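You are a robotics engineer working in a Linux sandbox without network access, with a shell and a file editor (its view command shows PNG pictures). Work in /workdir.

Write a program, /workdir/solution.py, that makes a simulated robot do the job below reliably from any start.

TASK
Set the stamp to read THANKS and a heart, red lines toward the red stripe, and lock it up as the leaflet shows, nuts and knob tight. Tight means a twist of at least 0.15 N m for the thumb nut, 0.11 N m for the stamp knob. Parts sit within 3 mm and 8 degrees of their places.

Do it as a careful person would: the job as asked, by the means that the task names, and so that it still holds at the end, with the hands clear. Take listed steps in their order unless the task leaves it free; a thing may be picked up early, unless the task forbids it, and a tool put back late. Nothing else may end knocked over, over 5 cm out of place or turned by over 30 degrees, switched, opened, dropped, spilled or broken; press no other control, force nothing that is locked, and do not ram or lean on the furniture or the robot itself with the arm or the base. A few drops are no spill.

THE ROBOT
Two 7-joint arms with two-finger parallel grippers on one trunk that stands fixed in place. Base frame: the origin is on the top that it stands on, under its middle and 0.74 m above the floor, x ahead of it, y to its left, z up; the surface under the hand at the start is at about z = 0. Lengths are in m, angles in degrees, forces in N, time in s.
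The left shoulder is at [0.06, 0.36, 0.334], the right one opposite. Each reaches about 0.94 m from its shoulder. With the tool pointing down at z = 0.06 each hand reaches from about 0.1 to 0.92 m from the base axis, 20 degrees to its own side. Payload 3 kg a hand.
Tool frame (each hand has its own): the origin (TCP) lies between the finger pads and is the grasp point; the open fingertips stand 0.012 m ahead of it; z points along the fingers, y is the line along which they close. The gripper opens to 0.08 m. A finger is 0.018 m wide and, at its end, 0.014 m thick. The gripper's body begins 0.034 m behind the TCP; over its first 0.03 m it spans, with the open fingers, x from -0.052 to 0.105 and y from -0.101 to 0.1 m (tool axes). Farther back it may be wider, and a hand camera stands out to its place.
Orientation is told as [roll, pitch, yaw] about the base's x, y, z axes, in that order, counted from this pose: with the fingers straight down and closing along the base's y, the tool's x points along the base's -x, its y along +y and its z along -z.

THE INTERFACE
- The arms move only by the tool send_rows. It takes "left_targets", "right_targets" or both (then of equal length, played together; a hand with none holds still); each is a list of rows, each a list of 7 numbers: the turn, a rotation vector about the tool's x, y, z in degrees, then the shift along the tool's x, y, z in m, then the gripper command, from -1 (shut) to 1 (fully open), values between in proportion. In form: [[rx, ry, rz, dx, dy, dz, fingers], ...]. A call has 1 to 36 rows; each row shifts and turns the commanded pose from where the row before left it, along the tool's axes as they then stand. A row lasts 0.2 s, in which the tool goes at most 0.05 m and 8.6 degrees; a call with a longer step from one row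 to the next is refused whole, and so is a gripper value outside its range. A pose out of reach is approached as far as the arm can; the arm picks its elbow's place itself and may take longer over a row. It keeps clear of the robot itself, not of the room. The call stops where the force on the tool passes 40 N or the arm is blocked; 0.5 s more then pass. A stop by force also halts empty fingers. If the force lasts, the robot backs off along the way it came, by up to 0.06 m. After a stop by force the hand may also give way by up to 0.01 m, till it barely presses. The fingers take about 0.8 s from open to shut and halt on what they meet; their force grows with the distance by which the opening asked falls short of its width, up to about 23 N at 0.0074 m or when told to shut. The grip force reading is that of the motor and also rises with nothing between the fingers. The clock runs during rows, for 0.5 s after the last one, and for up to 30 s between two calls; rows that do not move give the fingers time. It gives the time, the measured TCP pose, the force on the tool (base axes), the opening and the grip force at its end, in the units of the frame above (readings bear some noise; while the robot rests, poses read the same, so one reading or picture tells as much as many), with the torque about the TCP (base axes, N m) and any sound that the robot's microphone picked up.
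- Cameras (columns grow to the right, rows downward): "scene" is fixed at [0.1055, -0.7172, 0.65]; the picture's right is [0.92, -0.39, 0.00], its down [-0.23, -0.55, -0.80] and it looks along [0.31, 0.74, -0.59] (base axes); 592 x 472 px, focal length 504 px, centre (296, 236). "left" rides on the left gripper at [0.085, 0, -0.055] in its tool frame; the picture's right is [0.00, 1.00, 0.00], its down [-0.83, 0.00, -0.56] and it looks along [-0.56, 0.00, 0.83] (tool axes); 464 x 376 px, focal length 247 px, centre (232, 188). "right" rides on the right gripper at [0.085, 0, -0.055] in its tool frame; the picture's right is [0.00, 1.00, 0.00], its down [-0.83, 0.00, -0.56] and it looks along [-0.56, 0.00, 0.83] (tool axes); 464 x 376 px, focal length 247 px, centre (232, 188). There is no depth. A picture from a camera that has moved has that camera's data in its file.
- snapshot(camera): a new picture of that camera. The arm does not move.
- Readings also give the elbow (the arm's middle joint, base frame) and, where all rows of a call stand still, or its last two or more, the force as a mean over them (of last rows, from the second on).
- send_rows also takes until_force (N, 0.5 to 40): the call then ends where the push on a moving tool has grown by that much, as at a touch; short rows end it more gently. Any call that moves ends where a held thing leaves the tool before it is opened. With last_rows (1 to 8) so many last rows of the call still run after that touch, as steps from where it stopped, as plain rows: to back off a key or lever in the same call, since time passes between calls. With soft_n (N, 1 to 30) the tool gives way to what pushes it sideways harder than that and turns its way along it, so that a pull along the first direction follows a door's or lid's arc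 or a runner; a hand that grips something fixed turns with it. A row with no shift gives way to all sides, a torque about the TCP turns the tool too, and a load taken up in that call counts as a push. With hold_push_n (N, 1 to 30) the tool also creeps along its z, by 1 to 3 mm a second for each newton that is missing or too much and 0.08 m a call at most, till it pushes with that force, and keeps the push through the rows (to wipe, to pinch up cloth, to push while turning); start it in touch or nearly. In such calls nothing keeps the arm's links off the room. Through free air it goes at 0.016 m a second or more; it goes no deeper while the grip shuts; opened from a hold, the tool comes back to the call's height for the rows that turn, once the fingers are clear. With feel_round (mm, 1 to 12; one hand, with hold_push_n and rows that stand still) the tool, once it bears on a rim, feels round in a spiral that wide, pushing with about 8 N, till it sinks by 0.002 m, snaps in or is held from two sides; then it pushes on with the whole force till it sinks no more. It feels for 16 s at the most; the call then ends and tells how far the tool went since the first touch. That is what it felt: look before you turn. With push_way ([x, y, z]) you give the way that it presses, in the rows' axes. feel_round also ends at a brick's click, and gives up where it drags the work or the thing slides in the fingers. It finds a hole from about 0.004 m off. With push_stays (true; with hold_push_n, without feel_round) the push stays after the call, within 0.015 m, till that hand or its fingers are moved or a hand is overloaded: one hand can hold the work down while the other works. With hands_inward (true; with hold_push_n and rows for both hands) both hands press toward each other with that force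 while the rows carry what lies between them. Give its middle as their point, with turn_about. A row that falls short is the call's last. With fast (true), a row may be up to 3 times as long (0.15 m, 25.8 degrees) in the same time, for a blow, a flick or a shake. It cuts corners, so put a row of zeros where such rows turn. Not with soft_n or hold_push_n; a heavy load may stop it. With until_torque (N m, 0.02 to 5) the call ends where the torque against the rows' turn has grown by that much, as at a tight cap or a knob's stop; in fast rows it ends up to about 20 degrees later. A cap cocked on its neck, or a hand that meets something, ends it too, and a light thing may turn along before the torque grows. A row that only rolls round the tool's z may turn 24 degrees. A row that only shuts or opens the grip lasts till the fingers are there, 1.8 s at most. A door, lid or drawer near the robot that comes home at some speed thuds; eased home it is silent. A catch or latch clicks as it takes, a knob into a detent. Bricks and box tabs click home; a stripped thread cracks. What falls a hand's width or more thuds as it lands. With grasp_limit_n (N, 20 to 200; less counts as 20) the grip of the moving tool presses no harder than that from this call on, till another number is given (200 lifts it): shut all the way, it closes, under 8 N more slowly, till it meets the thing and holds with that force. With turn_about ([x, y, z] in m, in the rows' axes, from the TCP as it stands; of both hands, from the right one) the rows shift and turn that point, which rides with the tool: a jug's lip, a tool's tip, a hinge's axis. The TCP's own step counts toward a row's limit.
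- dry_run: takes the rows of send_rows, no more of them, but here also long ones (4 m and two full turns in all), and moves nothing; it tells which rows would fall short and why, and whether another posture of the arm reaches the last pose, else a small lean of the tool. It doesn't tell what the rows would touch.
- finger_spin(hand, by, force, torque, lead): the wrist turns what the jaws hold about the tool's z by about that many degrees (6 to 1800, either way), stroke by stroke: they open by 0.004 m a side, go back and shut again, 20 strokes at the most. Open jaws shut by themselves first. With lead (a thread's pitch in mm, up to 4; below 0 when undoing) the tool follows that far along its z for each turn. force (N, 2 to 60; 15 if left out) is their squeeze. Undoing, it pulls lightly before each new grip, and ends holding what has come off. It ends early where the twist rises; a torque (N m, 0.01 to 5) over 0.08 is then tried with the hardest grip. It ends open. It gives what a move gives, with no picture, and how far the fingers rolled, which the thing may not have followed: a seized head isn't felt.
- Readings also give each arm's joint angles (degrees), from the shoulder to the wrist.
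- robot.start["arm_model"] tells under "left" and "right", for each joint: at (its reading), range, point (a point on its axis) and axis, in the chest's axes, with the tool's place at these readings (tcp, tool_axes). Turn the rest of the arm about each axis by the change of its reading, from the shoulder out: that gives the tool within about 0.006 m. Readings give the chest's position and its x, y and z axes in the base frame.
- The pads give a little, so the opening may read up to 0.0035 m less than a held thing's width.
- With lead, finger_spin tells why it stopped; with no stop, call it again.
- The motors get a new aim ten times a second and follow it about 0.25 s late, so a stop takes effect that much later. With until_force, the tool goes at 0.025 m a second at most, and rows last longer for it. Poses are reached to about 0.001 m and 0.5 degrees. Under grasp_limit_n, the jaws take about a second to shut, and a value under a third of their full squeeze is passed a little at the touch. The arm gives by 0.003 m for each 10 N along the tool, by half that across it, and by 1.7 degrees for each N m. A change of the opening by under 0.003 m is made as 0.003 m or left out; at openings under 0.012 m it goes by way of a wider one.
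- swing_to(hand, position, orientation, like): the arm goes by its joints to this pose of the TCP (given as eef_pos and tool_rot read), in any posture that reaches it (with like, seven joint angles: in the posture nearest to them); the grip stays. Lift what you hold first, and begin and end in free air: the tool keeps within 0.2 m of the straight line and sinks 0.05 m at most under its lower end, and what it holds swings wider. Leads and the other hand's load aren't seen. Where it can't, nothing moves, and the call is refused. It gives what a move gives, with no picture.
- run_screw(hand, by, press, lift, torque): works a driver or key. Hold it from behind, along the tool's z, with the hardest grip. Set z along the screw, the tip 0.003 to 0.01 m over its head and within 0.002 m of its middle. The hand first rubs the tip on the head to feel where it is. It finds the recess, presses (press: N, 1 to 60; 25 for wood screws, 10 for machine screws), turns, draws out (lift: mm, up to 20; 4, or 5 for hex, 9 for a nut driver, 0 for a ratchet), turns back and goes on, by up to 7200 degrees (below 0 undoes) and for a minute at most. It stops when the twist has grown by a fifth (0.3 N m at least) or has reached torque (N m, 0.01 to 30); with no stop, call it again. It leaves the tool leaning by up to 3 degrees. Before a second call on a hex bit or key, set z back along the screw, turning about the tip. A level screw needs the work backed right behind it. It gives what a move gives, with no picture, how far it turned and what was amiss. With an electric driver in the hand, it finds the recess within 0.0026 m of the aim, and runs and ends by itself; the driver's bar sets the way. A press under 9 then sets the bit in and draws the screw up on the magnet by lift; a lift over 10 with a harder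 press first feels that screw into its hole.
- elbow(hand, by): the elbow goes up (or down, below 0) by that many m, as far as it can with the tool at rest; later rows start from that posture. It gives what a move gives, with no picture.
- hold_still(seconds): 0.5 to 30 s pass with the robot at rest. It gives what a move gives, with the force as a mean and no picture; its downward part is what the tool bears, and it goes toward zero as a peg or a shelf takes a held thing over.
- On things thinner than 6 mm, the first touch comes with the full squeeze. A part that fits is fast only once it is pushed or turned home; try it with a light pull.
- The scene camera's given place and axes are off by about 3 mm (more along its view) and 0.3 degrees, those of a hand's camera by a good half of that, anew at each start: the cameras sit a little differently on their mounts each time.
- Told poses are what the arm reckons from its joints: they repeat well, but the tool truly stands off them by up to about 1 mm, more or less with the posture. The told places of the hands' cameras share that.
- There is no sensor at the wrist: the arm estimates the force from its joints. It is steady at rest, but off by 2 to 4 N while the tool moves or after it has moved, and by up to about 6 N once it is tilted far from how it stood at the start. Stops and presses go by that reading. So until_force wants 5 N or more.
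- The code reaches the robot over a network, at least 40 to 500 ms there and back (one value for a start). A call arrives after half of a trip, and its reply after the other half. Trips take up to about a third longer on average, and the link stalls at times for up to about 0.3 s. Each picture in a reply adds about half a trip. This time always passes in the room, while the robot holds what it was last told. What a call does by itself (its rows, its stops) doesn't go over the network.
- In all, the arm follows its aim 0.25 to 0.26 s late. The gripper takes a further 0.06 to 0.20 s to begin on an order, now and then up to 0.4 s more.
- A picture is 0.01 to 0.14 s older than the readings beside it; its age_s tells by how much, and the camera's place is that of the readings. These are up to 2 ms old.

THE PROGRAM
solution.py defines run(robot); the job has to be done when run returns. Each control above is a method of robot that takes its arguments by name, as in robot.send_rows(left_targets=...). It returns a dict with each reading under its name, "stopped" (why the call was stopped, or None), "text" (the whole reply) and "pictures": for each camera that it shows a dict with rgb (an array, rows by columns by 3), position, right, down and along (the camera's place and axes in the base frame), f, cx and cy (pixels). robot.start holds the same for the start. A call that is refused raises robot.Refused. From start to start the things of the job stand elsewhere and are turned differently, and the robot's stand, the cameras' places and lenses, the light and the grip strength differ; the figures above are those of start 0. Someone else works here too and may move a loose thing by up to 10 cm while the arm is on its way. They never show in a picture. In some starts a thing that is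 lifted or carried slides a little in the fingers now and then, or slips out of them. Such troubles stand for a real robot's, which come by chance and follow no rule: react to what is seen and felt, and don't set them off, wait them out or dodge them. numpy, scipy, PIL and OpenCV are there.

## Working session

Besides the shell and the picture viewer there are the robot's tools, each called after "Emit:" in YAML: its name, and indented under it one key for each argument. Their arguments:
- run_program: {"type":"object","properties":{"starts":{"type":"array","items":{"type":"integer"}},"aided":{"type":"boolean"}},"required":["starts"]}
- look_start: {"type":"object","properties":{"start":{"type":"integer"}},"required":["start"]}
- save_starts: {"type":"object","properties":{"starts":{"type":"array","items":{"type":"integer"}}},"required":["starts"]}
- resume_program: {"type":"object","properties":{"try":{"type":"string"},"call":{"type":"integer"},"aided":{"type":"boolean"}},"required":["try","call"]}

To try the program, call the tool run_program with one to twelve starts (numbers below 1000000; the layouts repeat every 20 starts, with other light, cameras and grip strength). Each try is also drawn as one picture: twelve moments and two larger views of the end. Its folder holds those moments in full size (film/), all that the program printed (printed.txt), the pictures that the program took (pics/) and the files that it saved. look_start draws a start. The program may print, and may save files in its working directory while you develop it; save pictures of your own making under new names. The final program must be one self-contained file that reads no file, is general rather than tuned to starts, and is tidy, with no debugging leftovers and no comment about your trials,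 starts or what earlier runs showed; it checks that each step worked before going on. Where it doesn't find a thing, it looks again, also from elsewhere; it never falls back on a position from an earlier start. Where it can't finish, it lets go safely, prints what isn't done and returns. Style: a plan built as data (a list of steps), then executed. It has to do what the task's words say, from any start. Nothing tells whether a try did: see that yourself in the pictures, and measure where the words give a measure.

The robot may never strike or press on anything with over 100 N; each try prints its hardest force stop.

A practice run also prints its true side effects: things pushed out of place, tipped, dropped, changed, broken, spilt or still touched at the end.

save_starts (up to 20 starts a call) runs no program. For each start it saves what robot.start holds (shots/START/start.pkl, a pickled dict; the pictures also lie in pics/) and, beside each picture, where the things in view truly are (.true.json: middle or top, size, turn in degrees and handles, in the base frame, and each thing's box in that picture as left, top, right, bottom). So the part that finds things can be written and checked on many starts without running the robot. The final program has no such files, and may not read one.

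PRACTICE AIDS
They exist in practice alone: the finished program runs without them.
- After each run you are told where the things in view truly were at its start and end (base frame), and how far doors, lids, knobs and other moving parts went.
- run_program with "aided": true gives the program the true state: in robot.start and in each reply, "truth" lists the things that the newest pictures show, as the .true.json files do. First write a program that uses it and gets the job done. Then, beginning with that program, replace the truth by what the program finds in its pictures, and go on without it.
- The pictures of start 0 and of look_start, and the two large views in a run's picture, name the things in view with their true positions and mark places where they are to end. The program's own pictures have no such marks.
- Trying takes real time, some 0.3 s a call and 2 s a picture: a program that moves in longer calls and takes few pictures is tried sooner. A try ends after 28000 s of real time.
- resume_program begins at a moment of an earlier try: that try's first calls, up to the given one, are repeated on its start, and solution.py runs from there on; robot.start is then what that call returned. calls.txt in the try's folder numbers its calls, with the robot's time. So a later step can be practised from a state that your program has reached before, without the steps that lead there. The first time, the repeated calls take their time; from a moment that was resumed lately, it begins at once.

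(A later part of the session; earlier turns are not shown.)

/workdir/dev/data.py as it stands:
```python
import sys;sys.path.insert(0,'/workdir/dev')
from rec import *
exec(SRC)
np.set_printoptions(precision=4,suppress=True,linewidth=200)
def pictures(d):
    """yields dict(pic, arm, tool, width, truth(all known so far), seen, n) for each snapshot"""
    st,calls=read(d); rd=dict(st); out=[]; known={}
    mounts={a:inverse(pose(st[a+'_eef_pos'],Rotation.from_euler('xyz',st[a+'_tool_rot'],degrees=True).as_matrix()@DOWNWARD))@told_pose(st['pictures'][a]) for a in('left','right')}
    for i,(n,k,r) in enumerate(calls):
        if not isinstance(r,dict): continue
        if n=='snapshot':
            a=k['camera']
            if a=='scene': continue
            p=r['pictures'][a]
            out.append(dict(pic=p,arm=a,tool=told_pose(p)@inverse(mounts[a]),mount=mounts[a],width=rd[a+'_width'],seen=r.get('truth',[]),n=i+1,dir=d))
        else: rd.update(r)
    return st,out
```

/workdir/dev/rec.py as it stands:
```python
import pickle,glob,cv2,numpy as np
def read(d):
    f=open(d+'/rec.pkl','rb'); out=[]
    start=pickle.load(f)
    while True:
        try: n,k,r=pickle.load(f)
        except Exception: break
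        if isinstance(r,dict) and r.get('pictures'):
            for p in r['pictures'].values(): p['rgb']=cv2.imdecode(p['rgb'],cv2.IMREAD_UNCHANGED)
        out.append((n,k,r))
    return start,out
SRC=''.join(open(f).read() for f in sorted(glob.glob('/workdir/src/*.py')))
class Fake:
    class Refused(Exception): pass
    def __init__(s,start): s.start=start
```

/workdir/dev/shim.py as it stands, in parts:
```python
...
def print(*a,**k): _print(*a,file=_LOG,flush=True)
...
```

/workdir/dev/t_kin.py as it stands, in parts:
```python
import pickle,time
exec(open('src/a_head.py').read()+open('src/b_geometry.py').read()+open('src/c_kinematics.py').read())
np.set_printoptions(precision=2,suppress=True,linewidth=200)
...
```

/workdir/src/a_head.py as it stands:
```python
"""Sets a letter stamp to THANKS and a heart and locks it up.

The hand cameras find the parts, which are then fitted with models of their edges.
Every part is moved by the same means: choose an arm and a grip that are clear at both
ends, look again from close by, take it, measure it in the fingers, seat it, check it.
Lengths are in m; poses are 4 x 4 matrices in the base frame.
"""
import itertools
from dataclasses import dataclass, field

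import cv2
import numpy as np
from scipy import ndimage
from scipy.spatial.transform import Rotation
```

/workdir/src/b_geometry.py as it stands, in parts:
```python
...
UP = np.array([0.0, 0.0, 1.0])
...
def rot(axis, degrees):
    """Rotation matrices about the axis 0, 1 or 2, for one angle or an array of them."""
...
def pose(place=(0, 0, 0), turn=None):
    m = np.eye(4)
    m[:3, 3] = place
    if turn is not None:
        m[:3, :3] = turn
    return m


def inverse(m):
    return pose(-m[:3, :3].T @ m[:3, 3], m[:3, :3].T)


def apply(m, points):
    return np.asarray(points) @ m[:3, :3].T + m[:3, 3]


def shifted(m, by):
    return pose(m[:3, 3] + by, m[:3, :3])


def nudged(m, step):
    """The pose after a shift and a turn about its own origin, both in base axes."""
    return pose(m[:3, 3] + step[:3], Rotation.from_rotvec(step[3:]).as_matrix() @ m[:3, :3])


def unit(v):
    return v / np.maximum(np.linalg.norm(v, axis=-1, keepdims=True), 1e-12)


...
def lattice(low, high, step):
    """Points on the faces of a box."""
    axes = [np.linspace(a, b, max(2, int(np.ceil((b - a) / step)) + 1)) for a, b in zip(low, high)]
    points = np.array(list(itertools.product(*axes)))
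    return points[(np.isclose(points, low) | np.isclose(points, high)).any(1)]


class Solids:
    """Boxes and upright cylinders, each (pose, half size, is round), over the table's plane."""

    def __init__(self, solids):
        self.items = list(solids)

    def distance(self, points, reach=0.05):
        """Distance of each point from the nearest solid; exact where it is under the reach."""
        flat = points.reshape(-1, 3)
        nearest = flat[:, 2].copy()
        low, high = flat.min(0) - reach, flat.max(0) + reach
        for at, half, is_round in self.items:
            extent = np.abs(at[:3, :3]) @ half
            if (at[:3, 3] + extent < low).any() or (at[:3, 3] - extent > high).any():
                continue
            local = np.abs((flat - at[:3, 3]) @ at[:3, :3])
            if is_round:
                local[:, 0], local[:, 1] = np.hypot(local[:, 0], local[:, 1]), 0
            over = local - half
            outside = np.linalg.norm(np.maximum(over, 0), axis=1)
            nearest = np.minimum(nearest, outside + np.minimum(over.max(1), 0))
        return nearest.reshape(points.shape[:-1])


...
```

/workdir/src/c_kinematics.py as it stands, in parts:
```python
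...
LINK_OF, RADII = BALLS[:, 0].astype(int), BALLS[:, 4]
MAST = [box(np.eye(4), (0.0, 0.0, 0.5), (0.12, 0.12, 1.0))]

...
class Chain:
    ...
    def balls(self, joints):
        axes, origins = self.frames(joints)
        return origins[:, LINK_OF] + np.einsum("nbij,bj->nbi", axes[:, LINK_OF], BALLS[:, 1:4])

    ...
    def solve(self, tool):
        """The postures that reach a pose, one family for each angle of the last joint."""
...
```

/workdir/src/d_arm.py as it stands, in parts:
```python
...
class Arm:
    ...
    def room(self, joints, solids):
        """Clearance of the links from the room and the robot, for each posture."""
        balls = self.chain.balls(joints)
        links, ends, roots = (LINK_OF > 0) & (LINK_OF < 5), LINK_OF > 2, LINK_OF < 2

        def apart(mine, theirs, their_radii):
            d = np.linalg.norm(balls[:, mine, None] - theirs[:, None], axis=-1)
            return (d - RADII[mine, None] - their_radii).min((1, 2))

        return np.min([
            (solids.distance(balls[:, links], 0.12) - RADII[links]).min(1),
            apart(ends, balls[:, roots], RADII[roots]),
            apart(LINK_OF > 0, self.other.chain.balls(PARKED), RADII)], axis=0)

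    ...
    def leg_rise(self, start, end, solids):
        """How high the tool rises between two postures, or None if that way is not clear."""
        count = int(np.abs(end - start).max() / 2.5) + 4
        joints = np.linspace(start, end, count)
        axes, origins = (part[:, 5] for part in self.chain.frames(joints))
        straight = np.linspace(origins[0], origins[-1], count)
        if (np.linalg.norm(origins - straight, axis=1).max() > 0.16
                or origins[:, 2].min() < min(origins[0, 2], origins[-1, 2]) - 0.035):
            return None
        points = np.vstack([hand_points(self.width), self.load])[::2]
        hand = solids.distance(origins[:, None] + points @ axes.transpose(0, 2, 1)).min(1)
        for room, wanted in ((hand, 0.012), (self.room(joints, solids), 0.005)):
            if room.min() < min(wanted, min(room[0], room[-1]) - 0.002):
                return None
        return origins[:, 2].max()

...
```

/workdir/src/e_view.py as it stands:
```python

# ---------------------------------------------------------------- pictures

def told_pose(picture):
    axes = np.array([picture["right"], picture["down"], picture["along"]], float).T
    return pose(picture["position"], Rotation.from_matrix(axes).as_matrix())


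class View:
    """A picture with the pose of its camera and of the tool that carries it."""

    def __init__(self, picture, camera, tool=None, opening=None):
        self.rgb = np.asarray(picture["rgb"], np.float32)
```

```bash
cd /workdir
python3 - <<'E'
p='src/b_geometry.py'; s=open(p).read()
i=s.index('class Solids')
s=s[:i]+'''@dataclass
class Solid:
    """A box or, with a profile of (radius, height) pairs, a turned body round its own z."""
    at: np.ndarray
    half: np.ndarray
    profile: np.ndarray = None

    def moved(self, by):
        return Solid(by @ self.at, self.half, self.profile)

    def distance(self, points):
        local = (points - self.at[:3, 3]) @ self.at[:3, :3]
        over = np.abs(local) - self.half
        if self.profile is not None:
            radius = np.interp(local[:, 2], self.profile[:, 1], self.profile[:, 0])
            over[:, 0] = np.hypot(local[:, 0], local[:, 1]) - radius
            over[:, 1] = -1
        return np.linalg.norm(np.maximum(over, 0), axis=1) + np.minimum(over.max(1), 0)


def box(low, high):
    """A box between two corners, given in mm."""
    low, high = np.array(low) / 1000, np.array(high) / 1000
    return Solid(pose((low + high) / 2), (high - low) / 2)


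def turned(profile, x=0.0):
    """A turned body from (radius, height) pairs in mm, from the bottom up."""
    profile = np.array(profile) / 1000
    middle, radius = (profile[0, 1] + profile[-1, 1]) / 2, profile[:, 0].max()
    half = np.array([radius, radius, profile[-1, 1] - middle])
    return Solid(pose((x / 1000, 0, middle)), half, profile - (0, middle))


def clearance(solids, points, reach=0.05):
    """Distance of points from the solids and the table's plane; exact where under the reach."""
    flat = points.reshape(-1, 3)
    nearest = flat[:, 2].copy()
    low, high = flat.min(0, initial=9) - reach, flat.max(0, initial=-9) + reach
    for solid in solids:
        middle, extent = solid.at[:3, 3], np.abs(solid.at[:3, :3]) @ solid.half
        if (middle + extent > low).all() and (middle - extent < high).all():
            nearest = np.minimum(nearest, solid.distance(flat))
    return nearest.reshape(points.shape[:-1])
'''
open(p,'w').write(s)
p='src/c_kinematics.py'; s=open(p).read()
s=s.replace("MAST = [box(np.eye(4), (0.0, 0.0, 0.5), (0.12, 0.12, 1.0))]","MAST = box((-60, -60, 0), (60, 60, 1000))")
open(p,'w').write(s)
p='src/d_arm.py'; s=open(p).read()
s=s.replace("solids.distance(balls[:, links], 0.12)","clearance(solids, balls[:, links], 0.12)").replace("solids.distance(origins[:, None]","clearance(solids, origins[:, None]")
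open(p,'w').write(s)
E
git init -q . 2>/dev/null; mv src/e_view.py src/f_view.py; cat > src/e_shapes.py <<'E'


# ---------------------------------------------------------------- shapes and their edges

ANY, BRIGHT, DARK, RED, BRASS, BLUE = range(6)
POINT, TANGENT, INWARD, FACE_A, FACE_B = (slice(i, i + 3) for i in range(0, 15, 3))
CUE = 15


def edge_rows(points, tangent, inward, face_a, face_b, cue):
    """Samples of an edge. The cue names what the side called inward has more of."""
    columns = np.broadcast_arrays(points, tangent, inward, face_a, face_b)
    return np.hstack(columns + (np.full((len(points), 1), cue),))


def segment(start, end, inward, face_a, face_b, cue=ANY, step=2.0):
    """Samples between two points given in mm."""
    start, end = np.array(start, float), np.array(end, float)
    count = max(2, round(np.linalg.norm(end - start) / step))
    points = start + np.outer((np.arange(count) + 0.5) / count, end - start)
    return edge_rows(points / 1000, unit(end - start), inward, face_a, face_b, cue)


def rectangle(low, high, z, cue=ANY, side=0, up=1, step=2.0):
    """The rim of a level face; side is 1 on a body, -1 round a hole and 0 round a print."""
    corners = [(low[0], low[1], z), (high[0], low[1], z), (high[0], high[1], z), (low[0], high[1], z)]
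    rows = []
    for start, end in zip(corners, corners[1:] + corners[:1]):
        inward = np.cross(UP, unit(np.subtract(end, start)))
        rows.append(segment(start, end, inward, up * UP, -inward if side > 0 else up * UP, cue, step))
    return np.vstack(rows)


def cube_edges(half, bottom, top, with_top=True):
    rows = [rectangle((-half, -half), (half, half), bottom, side=1, up=-1)]
    if with_top:
        rows.append(rectangle((-half, -half), (half, half), top, side=1))
    for x, y in itertools.product((-1, 1), repeat=2):
        rows.append(segment((x * half, y * half, bottom), (x * half, y * half, top),
                            (-x, -y, 0), (x, 0, 0), (0, y, 0)))
    return np.vstack(rows)


def circle(radius, z, cue=ANY, up=1, x=0.0, is_rim=False, step=2.0):
    a = np.linspace(0, 2 * np.pi, max(12, round(2 * np.pi * radius / step)), endpoint=False)
    out = np.stack([np.cos(a), np.sin(a), 0 * a], 1)
    return edge_rows((radius * out + (x, 0, z)) / 1000, np.cross(UP, out), -out, up * UP,
                     out if is_rim else up * UP, cue)


def silhouette(solid, eye, cue):
    """The outline of a turned body as an eye sees it, both in the part's axes."""
    profile = np.vstack([(0, solid.profile[0, 1]), solid.profile, (0, solid.profile[-1, 1])])
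    eye = eye - solid.at[:3, 3]
    far, bearing = np.hypot(eye[0], eye[1]), np.arctan2(eye[1], eye[0])
    along = np.diff(profile, axis=0)
    normals = unit(along[:, ::-1] * (1, -1))

    def facing(i, a):
        return normals[i, 0] * (far * np.cos(a) - profile[i, 0]) + normals[i, 1] * (eye[2] - profile[i, 1])

    def lifted(pairs, a):
        r, z, a = np.broadcast_arrays(pairs[..., 0], pairs[..., 1], a + bearing)
        return np.stack([r * np.cos(a), r * np.sin(a), z], -1)

    rows = [np.zeros((0, 16))]
    for i in range(1, len(along)):
        if normals[i - 1, 0] * normals[i, 1] > normals[i - 1, 1] * normals[i, 0]:
            a = np.linspace(-np.pi, np.pi, max(12, round(profile[i, 0] * 3200)), endpoint=False)
            a = a[facing(i - 1, a) * facing(i, a) < 0]
            rows.append(edge_rows(lifted(profile[i], a), lifted(np.array([1, 0]), a + np.pi / 2),
                                  -lifted(normals[i - 1] + normals[i], a), 0 * UP, 0 * UP, cue))
        count = round(np.linalg.norm(along[i]) / 0.0018)
        if count and facing(i, 0) * facing(i, np.pi) < 0:
            a = np.arccos(-facing(i, np.pi / 2) / (normals[i, 0] * far))
            pairs = profile[i] + np.outer((np.arange(count) + 0.5) / count, along[i])
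            rows += [edge_rows(lifted(pairs, b), lifted(unit(along[i]), b), -lifted(normals[i], b),
                               0 * UP, 0 * UP, cue) for b in (a, -a)]
    rows = np.vstack(rows)
    rows[:, POINT] += solid.at[:3, 3]
    return rows


@dataclass
class Shape:
    """A part's bodies and edges in its own axes, the origin in the middle of its underside."""
    name: str
    solids: list
    edges: np.ndarray = field(default_factory=lambda: np.zeros((0, 16)))
    round_cue: int = ANY
    is_clear: bool = False

    def outline(self, eye):
        """The samples of edges that face an eye, which is given in the part's axes."""
        sight = unit(eye - self.edges[:, POINT])
        a, b = ((self.edges[:, face] * sight).sum(1) for face in (FACE_A, FACE_B))
        rows = [self.edges[np.maximum(a, b) > 0.1]]
        rows += [silhouette(solid, eye, self.round_cue) for solid in self.solids if solid.profile is not None]
        return np.vstack(rows)

    def placed(self, at):
        return [solid.moved(at) for solid in self.solids]

    @cached_property
    def skin(self):
        """Points all over the part."""
        points = []
        for solid in self.solids:
            if solid.profile is None:
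                local = lattice(-solid.half, solid.half, 0.009)
            else:
                local = np.vstack([rot(2, np.arange(0, 360, 30)) @ (r, 0, z) for r, z in solid.profile])
            points.append(apply(solid.at, local))
        return np.vstack(points)


WINDOWS = np.arange(-3, 4) * 21.0
STUDS = (-88.0, 88.0)
BLOCK = Shape(
    "block", [box((-9, -9, 14), (9, 9, 30)), box((-7, -7, 0), (7, 7, 14))],
    np.vstack([cube_edges(9, 14, 30), cube_edges(7, 2, 14, with_top=False),
               rectangle((-8, -8), (8, 8), 30, BRIGHT),
               rectangle((-6.2, -6.2), (6.2, 6.2), 0, RED, side=1, up=-1)]))
NUT = Shape(
    "nut", [turned([(6.5, 0), (6.5, 2.5), (12, 4.5), (12, 12.3), (11.3, 13)])],
    np.vstack([circle(3, 13, DARK), circle(3, 0, DARK, up=-1), circle(11.6, 12.8)]), BRASS)
KNOB = Shape("knob", [turned([(10.5, 0), (10.5, 3), (7, 10), (7, 14), (17, 26), (17, 34), (14, 41), (8, 44)])])
PLATE = Shape(
    "plate", [box((-102, -18, 0), (102, 18, 6)), turned([(5, 6), (5, 8), (3, 8.1), (3, 16.3), (2.3, 17)])],
    rectangle((-102, -18), (102, 18), 6, BLUE, step=4.0), BRASS, is_clear=True)
FRAME = Shape(
    "frame", [box((-102, -20, 0), (102, 20, 14))]
    + [turned([(8, 14), (8, 30), (3, 30.1), (3, 44.3), (2.3, 45)], x) for x in STUDS],
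    np.vstack([rectangle((-102, -20), (102, 20), 14, side=1, step=5.0),
               rectangle((-60, -18.3), (60, -14.5), 14, RED, step=5.0)]
              + [rectangle((x - 7.5, -7.5), (x + 7.5, 7.5), 14, DARK, step=5.0) for x in WINDOWS]))


def fingers_shape(opening):
    """The edges of the dark pads and the fingers' bodies, in the tool's axes."""
    edges, solids = [], []
    for side in (-1, 1):
        inner, outer = side * (500 * opening + 1.5), side * (500 * opening + 8)
        edges += [segment((8.5, inner, 12), (8.5, outer, 12), -UP, (1, 0, 0), (1, 0, 0), DARK, 1),
                  segment((-8.5, inner, -5), (-8.5, outer - side, -5), (1, 0, 0), -UP, -UP, DARK, 1),
                  segment((8.5, outer, 11), (8.5, outer, -4), (0, -side, 0), (1, 0, 0), (1, 0, 0), DARK)]
    return Shape("fingers", solids, np.vstack(edges))
E
cat > src/f_view.py <<'E'


# ---------------------------------------------------------------- pictures

FINGER_PIECES = ([(0, 0.012), (0.0135, 0.012), (0.0145, -0.0055), (0, -0.0055)],
                 [(0.007, -0.005), (0.015, -0.005), (0.027, -0.022), (0.015, -0.022)],
                 [(0.009, -0.021), (0.027, -0.021), (0.04, -0.036), (0.009, -0.036)])
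WHITE_SPOTS = ((0.013, -0.01), (0.014, -0.0115), (0.015, -0.013), (0.017, -0.016))


def told_pose(picture):
    axes = np.array([picture["right"], picture["down"], picture["along"]], float).T
    return pose(picture["position"], Rotation.from_matrix(axes).as_matrix())


def sample(image, pixels):
    """Interpolated values of an image at an array of pixels."""
    flat = (pixels.reshape(-1, 2) - 0.5).astype(np.float32)
    rows = np.pad(flat, ((0, 64 - len(flat) % 64), (0, 0))).reshape(-1, 64, 2)
    values = cv2.remap(image, rows, None, cv2.INTER_LINEAR, borderMode=cv2.BORDER_REPLICATE)
    return values.reshape((-1,) + image.shape[2:])[:len(flat)].reshape(pixels.shape[:-1] + image.shape[2:])


def blurred(image, sigma):
    return cv2.GaussianBlur(image, (0, 0), sigma)


def gradient(image):
    return np.dstack([cv2.Scharr(image, cv2.CV_32F, *order) / 32 for order in ((1, 0), (0, 1))])


class View:
    """A hand camera's picture, its colours taken relative to those of the white fingers."""

    def __init__(self, picture, tool, mount, opening):
        self.tool, self.opening, self.camera = tool, opening, tool @ mount
        self.focal, self.centre = picture["f"], np.array([picture["cx"], picture["cy"]])
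        raw = np.asarray(picture["rgb"], np.float32)[..., :3] + 2
        spots = [(0.0095, side * (opening / 2 + y), z) for side in (-1, 1) for y, z in WHITE_SPOTS]
        self.rgb = raw / np.median(sample(blurred(raw, 1.5), self.project(apply(tool, spots))), axis=0)
        logs = np.log(blurred(self.rgb, 0.9))
        self.redness, self.blueness = logs[..., 0] - logs[..., 1], logs[..., 2] - logs[..., 1]
        self.lightness = logs.mean(2)

    @property
    def eye(self):
        return self.camera[:3, 3]

    def project(self, points):
        local = (points - self.eye) @ self.camera[:3, :3]
        return self.centre + self.focal * local[..., :2] / np.maximum(local[..., 2:], 1e-4)

    def on_level(self, pixels, height):
        """Where the rays through some pixels meet a level plane."""
        pixels = (np.asarray(pixels) - self.centre) / self.focal
        rays = np.concatenate([pixels, np.ones_like(pixels[..., :1])], -1) @ self.camera[:3, :3].T
        return self.eye + rays * (height - self.eye[2]) / np.minimum(rays[..., 2:], -1e-3)

    @cached_property
    def free(self):
        """Each pixel's distance from the fingers and the picture's border."""
        mask = np.zeros(self.rgb.shape[:2], np.uint8)
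        mask[1:-1, 1:-1] = 1
        for side, piece in itertools.product((-1, 1), FINGER_PIECES):
            corners = [(x, side * (self.opening / 2 + y), z) for x in (-0.0095, 0.0095) for y, z in piece]
            hull = cv2.convexHull(self.project(apply(self.tool, corners)).astype(np.int32))
            cv2.fillConvexPoly(mask, hull, 0)
        return cv2.distanceTransform(mask, cv2.DIST_L2, 3)

    @cached_property
    def slopes(self):
        """For each cue, the gradient of what it names; for any edge, with its angle doubled."""
        red, green, blue = cv2.split(blurred(self.rgb, 0.5))
        light = 0.3 * red + 0.5 * green + 0.2 * blue
        level = blurred(light, 4) + 0.1
        bright, reds, yellows = (gradient(channel) / level[..., None] for channel in
                                 (light, blurred(red - green, 0.6), blurred(green - blue, 0.6)))
        doubled = sum(weight * (g[..., 0] + 1j * g[..., 1]) ** 2
                      for weight, g in ((1, bright), (3, reds), (3, yellows)))
        doubled /= np.sqrt(np.abs(doubled)) + 1e-9
        return [np.dstack([doubled.real, doubled.imag]) / 0.05, bright / 0.06, -bright / 0.06,
                reds / 0.04, yellows / 0.025, gradient(blurred(self.blueness, 1.2)) / 0.004]

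    @cached_property
    def directions(self):
        """The slopes with their strength levelled off at 1."""
        return np.array([slope / np.sqrt(1 + (slope ** 2).sum(2, keepdims=True)) for slope in self.slopes])


# ---------------------------------------------------------------- fitting shapes to pictures

RAY_STEPS = np.array([1.5, 3, 5, 8, 12, 17, 23, 30, 38, 48])[:, None, None] / 1000


class Trace:
    """The edges of a posed shape that a view should show."""

    def __init__(self, view, shape, at, screens=(), margin=2.5):
        rows = shape.outline(apply(inverse(at), view.eye))
        points = apply(at, rows[:, POINT])
        tangents, sight = rows[:, TANGENT] @ at[:3, :3].T, unit(view.eye - points)
        pixels = view.project(points)
        weights = np.linalg.norm(np.cross(tangents, sight), axis=1)
        shown = weights > 0.25
        self.expected = weights[shown].sum()
        if margin:
            shown &= sample(view.free, pixels) > margin
        screens = list(screens) + shape.placed(at)[shape.is_clear:]
        shown[shown] = clearance(screens, points[shown] + RAY_STEPS * sight[shown], 0).min(0) > -0.0004
        rows, points, tangents, pixels = rows[shown], points[shown], tangents[shown], pixels[shown]
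        normals = unit(view.project(points + 1e-4 * tangents) - pixels)[:, ::-1] * (1, -1)
        inward = view.project(points + 1e-4 * rows[:, INWARD] @ at[:3, :3].T) - pixels
        normals *= np.where((normals * inward).sum(1, keepdims=True) < 0, -1, 1)
        self.view, self.points, self.pixels, self.normals = view, points, pixels, normals
        self.cues, self.weights = rows[:, CUE].astype(int), weights[shown]
        doubled = np.stack([normals[:, 0] ** 2 - normals[:, 1] ** 2, 2 * normals.prod(1)], 1)
        self.wanted = np.where(self.cues[:, None] == ANY, doubled, normals)

    def support(self):
        """How well the picture bears the edges out, from about 0 to 1."""
        strength = self.profiles(np.array([-0.5, 0, 0.5]), self.view.directions).max(1)
        return float(strength @ self.weights / (self.weights.sum() + 3))

    def profiles(self, offsets, fields):
        pixels = self.pixels[:, None] + offsets[:, None] * self.normals[:, None]
        found = np.zeros(pixels.shape)
        for cue in np.unique(self.cues):
            found[self.cues == cue] = sample(fields[cue], pixels[self.cues == cue])
        return (found * self.wanted[:, None]).sum(2)

    def best_shift(self, reach):
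        """The best support within some pixels, and the shift that gives it."""
        steps = np.arange(-int(reach), int(reach) + 1, 1 + int(reach) // 14)
        shifts = np.stack(np.meshgrid(steps, steps), -1).reshape(-1, 2)
        fields = self.view.directions
        x, y = np.clip(self.pixels.astype(int)[:, None] + shifts, 0, np.array(fields.shape[2:0:-1]) - 1).T
        scores = (fields[self.cues, y, x] * self.wanted).sum(2) @ self.weights / (self.weights.sum() + 3)
        return float(scores.max()), shifts[scores.argmax()]

    def misses(self, reach):
        """How far the likeliest edge lies from each sample along its normal, and a weight."""
        offsets = np.arange(-2 * np.ceil(reach) - 4, 2 * np.ceil(reach) + 5) / 2
        p = self.profiles(offsets, self.view.slopes)
        middle = p[:, 2:-2]
        strength = np.maximum(middle, 0) ** 2 / (1 + middle ** 2)
        peaks = (middle >= p[:, 1:-3]) & (middle >= p[:, 3:-1])
        merit = peaks * strength * np.exp(-(offsets[2:-2] / reach) ** 2)
        each, best = np.arange(len(p)), merit.argmax(1)
        before, at, after = (p[each, best + i] for i in (0, 2, 4))
        fine = np.clip((after - before) / np.maximum(2 * (2 * at - before - after), 1e-6), -0.5, 0.5)
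        return offsets[best + 2] + fine, self.weights * (peaks * strength)[each, best]

    def slope(self, origin):
        """How far the samples move along their normals with a shift and a turn of the shape."""
        view = self.view
        depth = (self.points - view.eye) @ view.camera[:3, 2]
        back = -((self.pixels - view.centre) * self.normals).sum(1)
        rates = np.c_[view.focal * self.normals, back] @ view.camera[:3, :3].T / depth[:, None]
        return np.hstack([rates, np.cross(self.points - origin, rates)])


def leeway(shifts, turns, axes=np.eye(3)):
    """The stiffness of a prior, from its spreads in mm and degrees about some axes."""
    spreads = np.r_[np.broadcast_to(shifts, 3) / 1000, np.radians(np.broadcast_to(turns, 3))]
    both = np.kron(np.eye(2), axes)
    return both @ np.diag(spreads ** -2.0) @ both.T


def fit(shape, at, views, prior, screens=(), reaches=(3, 2, 1.2), margin=2.5):
    """Draws a pose onto the edges in some views; gives it with its support."""
    start = at
    for reach in reaches:
        traces = [Trace(view, shape, at, screens, margin) for view in views]
        slope = np.vstack([trace.slope(at[:3, 3]) for trace in traces])
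        misses, weights = np.hstack([trace.misses(reach) for trace in traces])
        drift = np.r_[at[:3, 3] - start[:3, 3], Rotation.from_matrix(at[:3, :3] @ start[:3, :3].T).as_rotvec()]
        step = np.zeros(6)
        for _ in range(4):
            weighted = slope.T * weights / (1 + (2 * (misses - slope @ step) / reach) ** 2) ** 2
            step = np.linalg.solve(weighted @ slope + prior, weighted @ misses - prior @ drift)
        at = nudged(at, step)
    return at, float(np.mean([Trace(view, shape, at, screens, margin).support() for view in views]))


def search(shape, guesses, view, reach, prior, screens=(), keep=3, level=True, margin=2.5):
    """The best fit from some guesses, each of which may be off by the reach."""
    ranked = []
    for at in guesses:
        trace = Trace(view, shape, at, screens, margin)
        if trace.weights.sum() < 0.15 * trace.expected:
            continue
        middle = trace.points.mean(0)
        depth = (middle - view.eye) @ view.camera[:3, 2]
        score, shift = trace.best_shift(reach * view.focal / depth)
        if level:
            by = view.on_level(view.project(middle) + shift, middle[2]) - middle
        else:
            by = view.camera[:3, :2] @ shift * depth / view.focal
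        ranked.append((score, shifted(at, by)))
    ranked.sort(key=lambda pair: -pair[0])
    fits = [fit(shape, at, [view], prior, screens, margin=margin) for _, at in ranked[:keep]]
    return max(fits, key=lambda pair: pair[1], default=(guesses[0], 0.0))
E
sed -i 's/^from dataclasses import dataclass, field/from dataclasses import dataclass, field\nfrom functools import cached_property/' src/a_head.py
cat >> dev/data.py <<'E'
def overlay(view,items,centre=None,half=.03,sz=400,margin=2.5):
    uv=view.project(np.array(centre)); d=(np.array(centre)-view.eye)@view.camera[:3,2]; r=half*view.focal/max(d,.01); k=sz/2/r
    M=np.array([[k,0,sz/2-uv[0]*k+.5*k-.5],[0,k,sz/2-uv[1]*k+.5*k-.5]])
    im=cv2.warpAffine(view.rgb,M,(sz,sz),flags=cv2.INTER_CUBIC)
    im=np.clip(im*(225/max(np.percentile(im,99),.2)),0,255).astype(np.uint8)[:,:,::-1].copy()
    col=[(0,255,255),(255,255,0),(255,0,255),(0,255,0),(255,0,0),(0,0,255)]
    for it in items:
        t=Trace(view,it[0],it[1],it[2] if len(it)>2 else (),margin)
        for p,c in zip((t.pixels-uv)*k+sz/2-.5,t.cues): cv2.circle(im,(int(p[0]*8),int(p[1]*8)),10,col[c],-1,cv2.LINE_AA,3)
    return im
def sheet(tiles,cols,name='v.png'):
    tiles=list(tiles)
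    while len(tiles)%cols: tiles.append(np.zeros_like(tiles[0]))
    cv2.imwrite('/workdir/'+name,np.vstack([np.hstack(tiles[i:i+cols]) for i in range(0,len(tiles),cols)]))
def label(im,t): cv2.putText(im,t,(3,14),0,.45,(255,255,255),1,cv2.LINE_AA); return im
def calibrated(ps,verbose=False):
    mounts={}
    for a in('left','right'):
        Q=[P for P in ps if P['arm']==a and P['width']>.07][:3]
        if not Q: continue
        offs=[]
        for P in Q:
            v=View(P['pic'],P['tool'],P['mount'],P['width']); sh=fingers_shape(P['width'])
            at,s=search(sh,[v.tool],v,.004,leeway(4,.001),level=False,margin=0)
            offs.append(np.r_[(inverse(v.tool)@at)[:3,3],s/1000])
        if verbose: print(Q[0]['dir'][-7:],a,(np.array(offs)*1000).round(2).tolist())
        mounts[a]=shifted(Q[0]['mount'],-np.median(offs,0)[:3])
    for P in ps: P['view']=View(P['pic'],P['tool'],mounts.get(P['arm'],P['mount']),P['width'])
    return ps
E
python3 - <<'E'
import sys;sys.path.insert(0,'/workdir/dev')
from data import *
tiles=[]
for d in sorted(glob.glob('runs/016_start*')):
    st,ps=pictures(d); calibrated(ps,True)
    if len(tiles)<6:
        v=ps[0]['view']; tiles.append(overlay(v,[(fingers_shape(v.opening),v.tool)],apply(v.tool,(0,-.044,0)),.025,margin=0))
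v=ps[0]['view']; im=np.clip(v.rgb*150,0,255).astype(np.uint8); im[(v.free>0)&(v.free<1.5)]=(255,255,0); tiles.append(cv2.resize(im[:,:,::-1],(400,400)))
sheet(tiles,4)
E
```

```text
start20 left [[-5.06, -4.93, 2.69, 0.56], [-5.12, -4.97, 2.72, 0.56], [-5.12, -4.96, 2.74, 0.6]]
start20 right [[2.19, 0.62, 1.65, 0.64], [2.15, 0.64, 1.67, 0.64], [2.16, 0.64, 1.72, 0.59]]
start21 left [[-3.48, -4.06, 0.32, 0.58], [-2.93, -3.69, -0.04, 0.55], [-2.7, -3.53, -0.25, 0.44]]
start22 left [[-0.98, -0.0, -0.97, 0.48], [-0.72, -0.15, -1.03, 0.46], [-2.2, 0.8, 0.04, 0.45]]
start24 left [[-0.91, -2.99, -0.65, 0.63], [-0.92, -2.99, -0.64, 0.63], [-0.89, -2.98, -0.71, 0.61]]
start25 left [[-5.37, 4.02, -0.24, 0.49], [-4.83, 3.66, -0.6, 0.6], [-4.78, 3.67, -0.66, 0.59]]
start25 right [[-8.06, -4.0, 1.25, 0.56], [-2.24, -0.3, -1.72, 0.47], [-7.93, -3.86, 1.11, 0.59]]
start28 left [[-3.84, 5.38, -0.82, 0.58], [-3.65, -4.78, -0.93, 0.58], [-3.07, -4.39, -1.24, 0.57]]
start28 right [[1.67, 3.53, 1.07, 0.44], [1.21, 3.86, 1.33, 0.44], [-2.58, 6.56, 3.33, 0.59]]
start29 left [[-4.15, -3.98, 1.02, 0.6], [-4.11, -3.95, 1.0, 0.58], [-3.61, -3.61, 0.75, 0.55]]
start29 right [[-2.27, 1.48, -0.52, 0.5], [-4.72, 3.05, 0.72, 0.57], [-3.15, -4.57, -1.0, 0.53]]
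start31 left [[-2.25, 0.48, -1.69, 0.5], [-1.45, -3.54, -0.72, 0.5], [-3.42, 1.23, -0.67, 0.5]]
start34 left [[-3.32, -2.85, -2.13, 0.6], [-3.28, -2.83, -2.15, 0.64], [-3.63, 3.11, -1.95, 0.6]]
start34 right [[-4.15, 4.69, 2.06, 0.6], [-3.59, 4.31, 1.67, 0.53], [-4.17, 4.72, 2.06, 0.6]]
start37 left [[0.33, -0.01, -0.16, 0.6], [0.34, 0.01, -0.1, 0.61], [0.37, 0.04, 0.28, 0.56]]
start37 right [[-3.46, -4.3, 1.5, 0.56], [-4.14, -4.73, 1.91, 0.6], [-4.19, -4.77, 1.94, 0.59]]
start38 left [[0.46, 2.07, -1.38, 0.62], [0.48, 2.09, -1.45, 0.6], [0.46, 2.09, -1.48, 0.61]]
start38 right [[-3.69, -3.25, -0.42, 0.59], [-3.6, -3.15, -0.49, 0.67], [-3.53, -3.13, -0.54, 0.65]]
start39 left [[-0.25, -0.0, -0.93, 0.65], [-0.23, 0.01, -0.94, 0.63], [-0.24, 0.01, -0.95, 0.63]]
start39 right [[-0.47, 3.38, -1.68, 0.63], [-0.49, 3.39, -1.68, 0.64], [-0.49, 3.39, -1.68, 0.64]]
```

View /workdir/v.png

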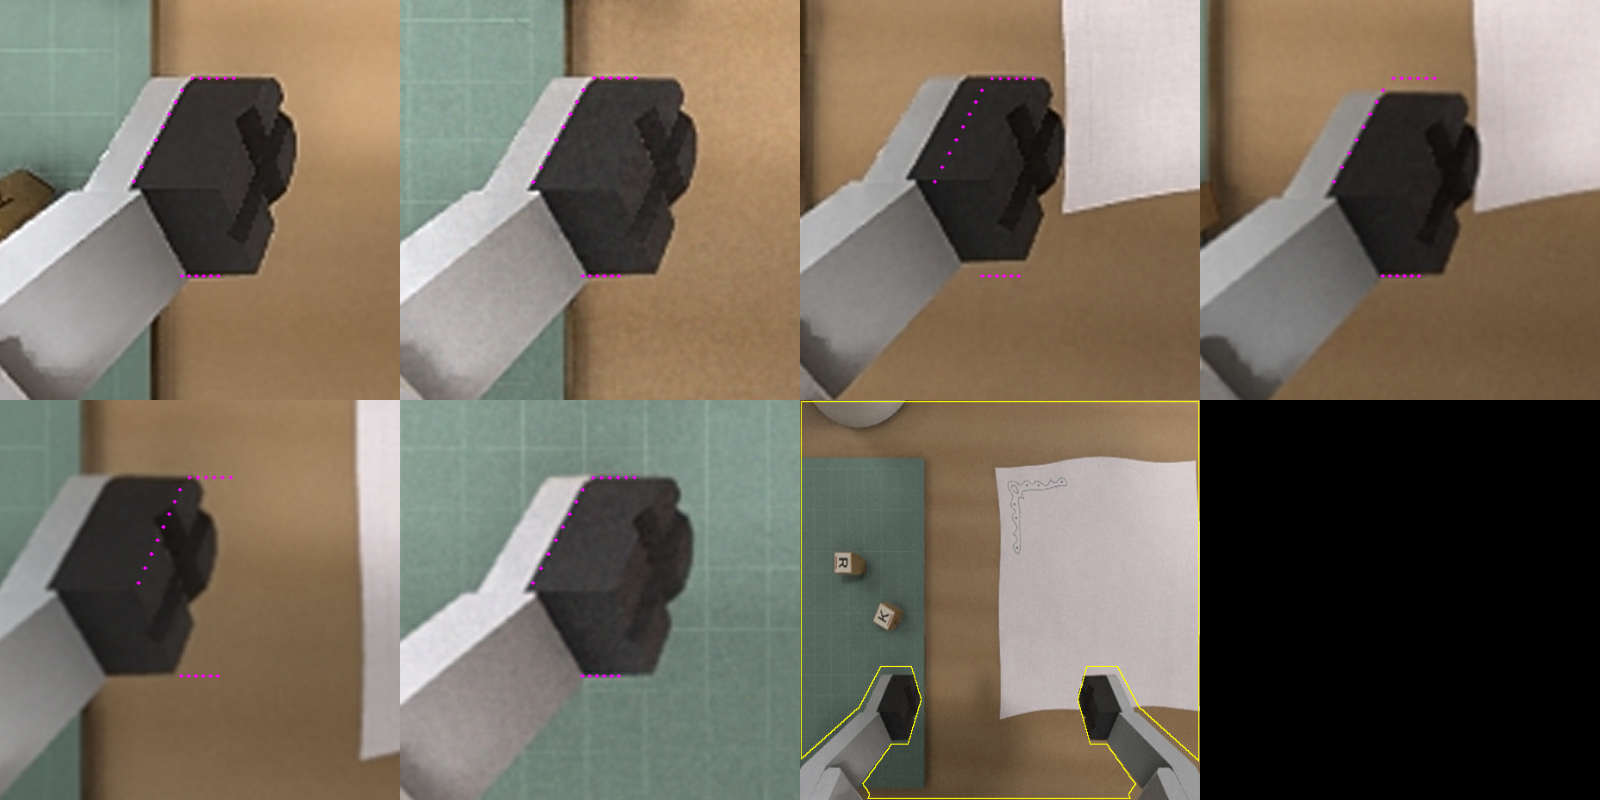

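```bash
cd /workdir; sed -i 's/at,s=search(sh,\[v.tool\],v,.004,/at,s=search(sh,[shifted(v.tool,d*v.camera[:3,2]) for d in np.arange(-.006,.0061,.0005)],v,.005,/' dev/data.py; python3 - <<'E'
import sys;sys.path.insert(0,'/workdir/dev')
from data import *
res=[]
for d in sorted(glob.glob('runs/016_start*')):
    st,ps=pictures(d); calibrated(ps,True)
    for P in ps:
        v=P['view']; t=Trace(v,fingers_shape(v.opening),v.tool,margin=0); m,w=t.misses(2)
        res.append((v.opening,m))
for op in (.08,.025):
    m=np.array([r[1] for r in res if abs(r[0]-op)<.002 and len(r[1])==len(res[0][1])]); print(op,len(m),np.median(m,0).round(2))
E
```

```text
start20 left [[2.64, 0.0, -1.44, 0.63], [2.64, 0.0, -1.48, 0.61], [2.65, 0.02, -1.5, 0.64]]
start20 right [[2.18, 0.62, 1.66, 0.64], [2.15, 0.64, 1.67, 0.64], [2.15, 0.63, -0.75, 0.61]]
start21 left [[4.12, 0.96, -3.69, 0.62], [4.12, 0.97, -3.7, 0.61], [-3.53, 6.06, 0.16, 0.66]]
start22 left [[1.64, -1.64, -0.77, 0.62], [1.67, -1.63, -3.34, 0.6], [1.66, -1.62, -0.87, 0.62]]
start24 left [[-8.97, 1.79, 3.4, 0.54], [-9.13, 1.88, 3.52, 0.6], [-9.1, 1.91, 3.48, 0.62]]
start25 left [[2.93, -1.38, -4.44, 0.63], [2.93, -1.37, -4.49, 0.62], [2.96, -1.35, -6.88, 0.67]]
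start25 right [[-8.09, -4.01, 1.26, 0.56], [-8.65, -4.3, 1.56, 0.63], [-8.84, -4.45, 1.63, 0.64]]
start28 left [[3.96, 0.17, -4.7, 0.64], [3.96, 0.17, -4.75, 0.64], [-3.42, 5.06, -1.13, 0.65]]
start28 right [[4.98, 1.25, -0.74, 0.62], [4.95, 1.26, -0.74, 0.62], [-2.65, -3.61, 3.4, 0.64]]
start29 left [[3.6, 0.98, -3.17, 0.63], [3.59, 0.98, -3.19, 0.63], [3.59, 1.0, -3.04, 0.61]]
start29 right [[1.98, -1.22, -2.73, 0.64], [1.96, -1.2, -2.73, 0.63], [1.97, -1.23, -5.28, 0.6]]
start31 left [[1.32, -1.75, -2.21, 0.62], [1.31, -1.75, -4.62, 0.61], [1.31, -1.74, -2.2, 0.62]]
start34 left [[-3.32, -2.84, -2.14, 0.6], [-3.28, -2.83, -2.11, 0.64], [-3.58, 3.09, -1.98, 0.61]]
start34 right [[3.58, -0.43, -1.79, 0.62], [3.54, -0.4, -4.27, 0.59], [3.57, -0.41, -4.27, 0.66]]
start37 left [[0.33, -0.01, -2.88, 0.62], [0.35, 0.01, -2.81, 0.62], [0.4, 0.04, -2.78, 0.61]]
start37 right [[3.56, 0.33, -1.93, 0.62], [3.55, 0.34, -1.94, 0.61], [3.54, 0.33, -1.88, 0.64]]
start38 left [[-7.41, -2.82, 2.57, 0.57], [-7.37, -2.8, 2.55, 0.57], [-7.4, -2.8, 2.58, 0.59]]
start38 right [[3.82, 1.54, -4.03, 0.63], [-3.67, -3.19, -0.46, 0.67], [3.77, 1.54, -4.03, 0.64]]
start39 left [[-0.24, -0.0, -0.93, 0.65], [-8.15, -5.05, 3.19, 0.65], [-0.24, 0.01, -0.96, 0.63]]
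start39 right [[-8.52, -1.45, 2.47, 0.6], [-7.58, -0.85, 1.87, 0.59], [-8.6, -1.47, 2.51, 0.6]]
0.08 186 [-0.14 -0.38 -0.49 -0.46 -0.41 -0.16  0.07  0.03 -0.02 -0.08 -0.09 -0.02  1.4   0.11  0.04 -0.   -0.04 -0.03 -0.07 -0.1  -0.17 -0.28 -0.32 -0.6   0.02  0.1   0.22  0.09  0.04 -0.   -0.05 -0.07  1.38
  0.12  0.05  0.01 -0.01 -0.06 -0.07 -0.12]
0.025 6 [-0.13 -0.44 -0.08  0.05 -1.02 -2.62  0.06  0.13  0.1   0.4  -0.06 -0.26 -0.3  -1.99 -1.89 -2.   -1.94 -1.97 -1.89 -0.33 -1.87 -1.73 -0.72  0.34  0.04  0.04  0.68  0.35  0.55  0.24 -0.01  0.15 -0.84
 -0.13 -1.78 -1.48 -1.32 -1.35 -2.11 -1.72]
```

```bash
cd /workdir; python3 - <<'E'
import sys;sys.path.insert(0,'/workdir/dev')
from data import *
from scipy.optimize import least_squares
def edge(prof,sign):
    g=sign*np.gradient(ndimage.gaussian_filter1d(prof,.7)); i=np.argmax(g[1:-1])+1
    return i+.5+(g[i+1]-g[i-1])/(2*(2*g[i]-g[i-1]-g[i+1]))
obs=[];keys=[]
for d in sorted(glob.glob('runs/016_start*')):
    st,ps=pictures(d)
    for a in('left','right'):
        if not any(P['arm']==a and P['width']<.03 for P in ps): continue
        keys.append((d[-2:],a))
        for sel in (lambda w:w>.07,lambda w:w<.03):
            Q=[P for P in ps if P['arm']==a and sel(P['width'])][:6]; P=Q[0]
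            im=np.median([q['pic']['rgb'].mean(2) for q in Q],0); v=View(P['pic'],np.eye(4),P['mount'],P['width']); h=P['width']/2
            for s in(-1,1):
                for z in(.008,-.001):
                    u,r=v.project(np.array((.0085,s*(h+.0088),z))).astype(int)
                    obs.append((len(keys)-1,0,v,s,edge(im[r,u-11:u+12],s)+u-11,r+.5))
                u,r=v.project(np.array((.0085,s*(h+.005),.012))).astype(int); obs.append((len(keys)-1,1,v,s,u,edge(im[r-9:r+10,u-2:u+3].mean(1),-1)+r-9))
                u,r=v.project(np.array((-.0085,s*(h+.004),-.005))).astype(int); obs.append((len(keys)-1,2,v,s,u,edge(im[r-9:r+10,u-2:u+3].mean(1),1)+r-9))
def res(p,fix=None):
    outer,xh,tip,back,slope=p[:5]/1000; off=p[5:].reshape(-1,3)/1000; out=[]
    for k,kind,v,s,u,r in obs:
        h=v.opening/2
        if kind==0:
            a,b=v.project(np.array([(xh,s*(h+outer+slope),tip),(xh,s*(h+outer),back)])+off[k]); out.append(a[0]+(r-a[1])/(b[1]-a[1])*(b[0]-a[0])-u)
        else: out.append(v.project(np.array((xh,0,tip) if kind==1 else (-xh,0,back))+off[k])[1]-r)
    return np.r_[out,.1*off.ravel()*1000/1.2]
r=least_squares(res,np.r_[8.8,8.5,12,-5,0,np.zeros(3*len(keys))],loss='soft_l1',f_scale=.3)
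print(r.x[:5],'mad',np.median(np.abs(r.fun[:len(obs)])));o=r.x[5:].reshape(-1,3);print(o.round(2).tolist(),o.std(0))
for kind in range(3):
    for op in(1,0): print(kind,op,np.median([f for f,ob in zip(r.fun,obs) if ob[1]==kind and (ob[2].opening>.05)==op]).round(2),end='; ')
E
```

```text
[ 9.4524  8.3448  9.287  -6.0833 -0.1591] mad 0.1739103948916636
[[0.72, 0.04, 0.6], [0.21, 0.65, 3.81], [1.0, -1.31, -2.72], [1.17, -0.49, -2.34], [1.65, 0.27, -2.55], [3.31, 1.35, 1.15], [1.63, 1.03, -1.17], [-0.12, -1.29, -0.66], [-4.3, 0.23, 4.68], [1.65, -0.37, 0.17], [-1.62, 0.01, 1.92], [1.64, 0.34, 0.1], [-1.58, 2.19, 0.57], [1.79, 1.5, -1.94]] [1.8509 0.9683 2.1859]
0 1 -0.0; 0 0 0.03; 1 1 -0.03; 1 0 -0.02; 2 1 0.02; 2 0 -0.02; 
```

```bash
cd /workdir; python3 - <<'E'
p='src/e_shapes.py'; s=open(p).read()
i=s.index('def fingers_shape')
s=s[:i]+'''def pads_shape(opening):
    """The edges of the fingers' dark pads, in the tool's axes."""
    edges, x, tip, back = [], 8.35, 9.3, -6.1
    for side in (-1, 1):
        inner, outer = side * (500 * opening + 2.5), side * (500 * opening + 9.4)
        edges += [segment((x, inner, tip), (x, outer - side, tip), -UP, (1, 0, 0), (1, 0, 0), DARK, 1),
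                  segment((-x, inner, back), (-x, outer - 2 * side, back), (1, 0, 0), -UP, -UP, DARK, 1),
                  segment((x, outer, tip - 1), (x, outer, back + 2), (0, -side, 0), (1, 0, 0), (1, 0, 0), DARK, 1)]
    return Shape("pads", [], np.vstack(edges))
'''
open(p,'w').write(s)
E
sed -i 's/fingers_shape/pads_shape/; s/np.arange(-.006,.0061,.0005)/np.arange(-.01,.0101,.0005)/' dev/data.py
cat >> dev/data.py <<'E'
def truth_of(st,ps):
    K={}
    for t in st.get('truth',[])+[t for P in ps for t in P['seen']]: K.setdefault(t['name']+(str(round(t['centre'][1],1)) if 'nut' in t['name'] else ''),t)
    return K
def true_pose(t):
    c=t['centre']; z=t['foot_top_z'][0]
    return pose((c[0],c[1],z),rot(2,t['yaw']))
def frame_pose(st,ps): return true_pose(truth_of(st,ps)['stamp frame'])
def inview(v,c,m=25):
    c=np.array(c); return (c-v.eye)@v.camera[:3,2]>0 and sample(v.free,v.project(c[None]))[0]>m
E
python3 - <<'E'
import sys;sys.path.insert(0,'/workdir/dev')
from data import *
tiles=[]
for d in sorted(glob.glob('runs/016_start*')):
    st,ps=pictures(d); calibrated(ps); F=frame_pose(st,ps); out=[]
    for P in ps:
        v=P['view']
        if inview(v,F[:3,3]):
            at,s=search(FRAME,[F],v,.005,leeway(5,(.1,.1,1)))
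            out.append(f"{P['arm'][0]}{np.linalg.norm(v.eye-F[:3,3]):.2f} {((at-F)[:3,3]*1000).round(1)} {s:.2f}")
            if v.opening<.03 and len(tiles)<4: tiles.append(overlay(v,[(FRAME,at)],apply(v.tool,(.02,0,.06)),.07,500))
    print(d[-2:],' | '.join(out))
    for P in ps:
        v=P['view']
        for t in P['seen']:
            if 'block' in t['name'] and t['tilt']<2 and inview(v,t['centre']) and np.linalg.norm(v.eye-t['centre'])<.125 and len(tiles)>=4 and len(tiles)<9:
                at,s=search(BLOCK,[true_pose(t)],v,.003,leeway((3,3,.3),(.1,.1,2))); tiles.append(label(overlay(v,[(BLOCK,at)],t['centre'],.022,500),f'{s:.2f}')); break
sheet(tiles,3)
E
```

```text
20 l0.29 [ 0.6 -0.1 -0.1] 0.87 | l0.29 [ 0.3  0.4 -0.2] 0.88 | r0.28 [0.5 0.4 1.1] 0.87 | l0.15 [ 0.6 -0.6  0.4] 0.91 | r0.15 [ 1.3 -0.5  0.2] 0.94
21 l0.28 [-0.2 -0.3 -0.8] 0.86
22 
24 
25 l0.29 [ 0.8 -0.9  1.2] 0.86 | l0.29 [ 0.9 -0.2  2.1] 0.87 | r0.28 [1.1 0.6 1.5] 0.87 | l0.27 [ 1.2 -0.8  1.2] 0.88 | l0.20 [ 0.5 -0.3  1. ] 0.92 | l0.15 [ 1.  -1.6  1.3] 0.90 | r0.18 [0.1 1.6 0.9] 0.91 | r0.19 [1.6 0.1 0.5] 0.84 | r0.14 [ 1.  -0.1  0.9] 0.92
28 l0.27 [ 0.3 -0.6 -0.3] 0.81 | l0.26 [ 0.5 -0.3  0.6] 0.87 | r0.32 [-0.4 -0.1  0.8] 0.91 | l0.29 [ 1.  -1.  -0.3] 0.91 | l0.16 [-0.1 -1.3  0. ] 0.91 | r0.15 [-0.6 -0.9 -0.5] 0.94
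29 l0.27 [ 1.1 -0.7 -0.3] 0.85 | l0.26 [ 0.6 -0.9  0.1] 0.86 | r0.32 [-0.  -1.  -0.1] 0.91 | l0.16 [-0.1 -1.6  0.5] 0.92 | r0.25 [-0.7 -0.1  0.2] 0.92 | r0.20 [-0.9 -0.3  0.4] 0.90
31 
34 l0.27 [-0.3 -0.9 -1.2] 0.88 | l0.27 [ 0.3  0.1 -1.2] 0.87 | r0.29 [1.7 0.6 0.8] 0.89 | l0.20 [-1.9 -0.8 -0.1] 0.84 | r0.15 [-1.5  0.5  0.8] 0.93
37 l0.28 [0.  0.2 0.7] 0.85 | r0.27 [ 1.2 -0.5 -0.6] 0.84 | l0.21 [0.6 0.2 0.4] 0.89 | l0.15 [0.4 0.8 0.6] 0.88 | r0.15 [0.7 1.9 0.1] 0.92
38 l0.30 [-0.2 -0.3  1.7] 0.85 | l0.29 [ 0.5 -0.   1.9] 0.82 | r0.27 [ 1.4 -0.4 -1.1] 0.88 | l0.16 [-0.4  0.5  0.9] 0.88 | r0.47 [-2.2  6.8  0.4] 0.58 | r0.15 [-0.3  2.6  0.1] 0.93
39 l0.27 [-0.2  0.2 -0.1] 0.83 | l0.28 [0.2 0.8 0.5] 0.86
```

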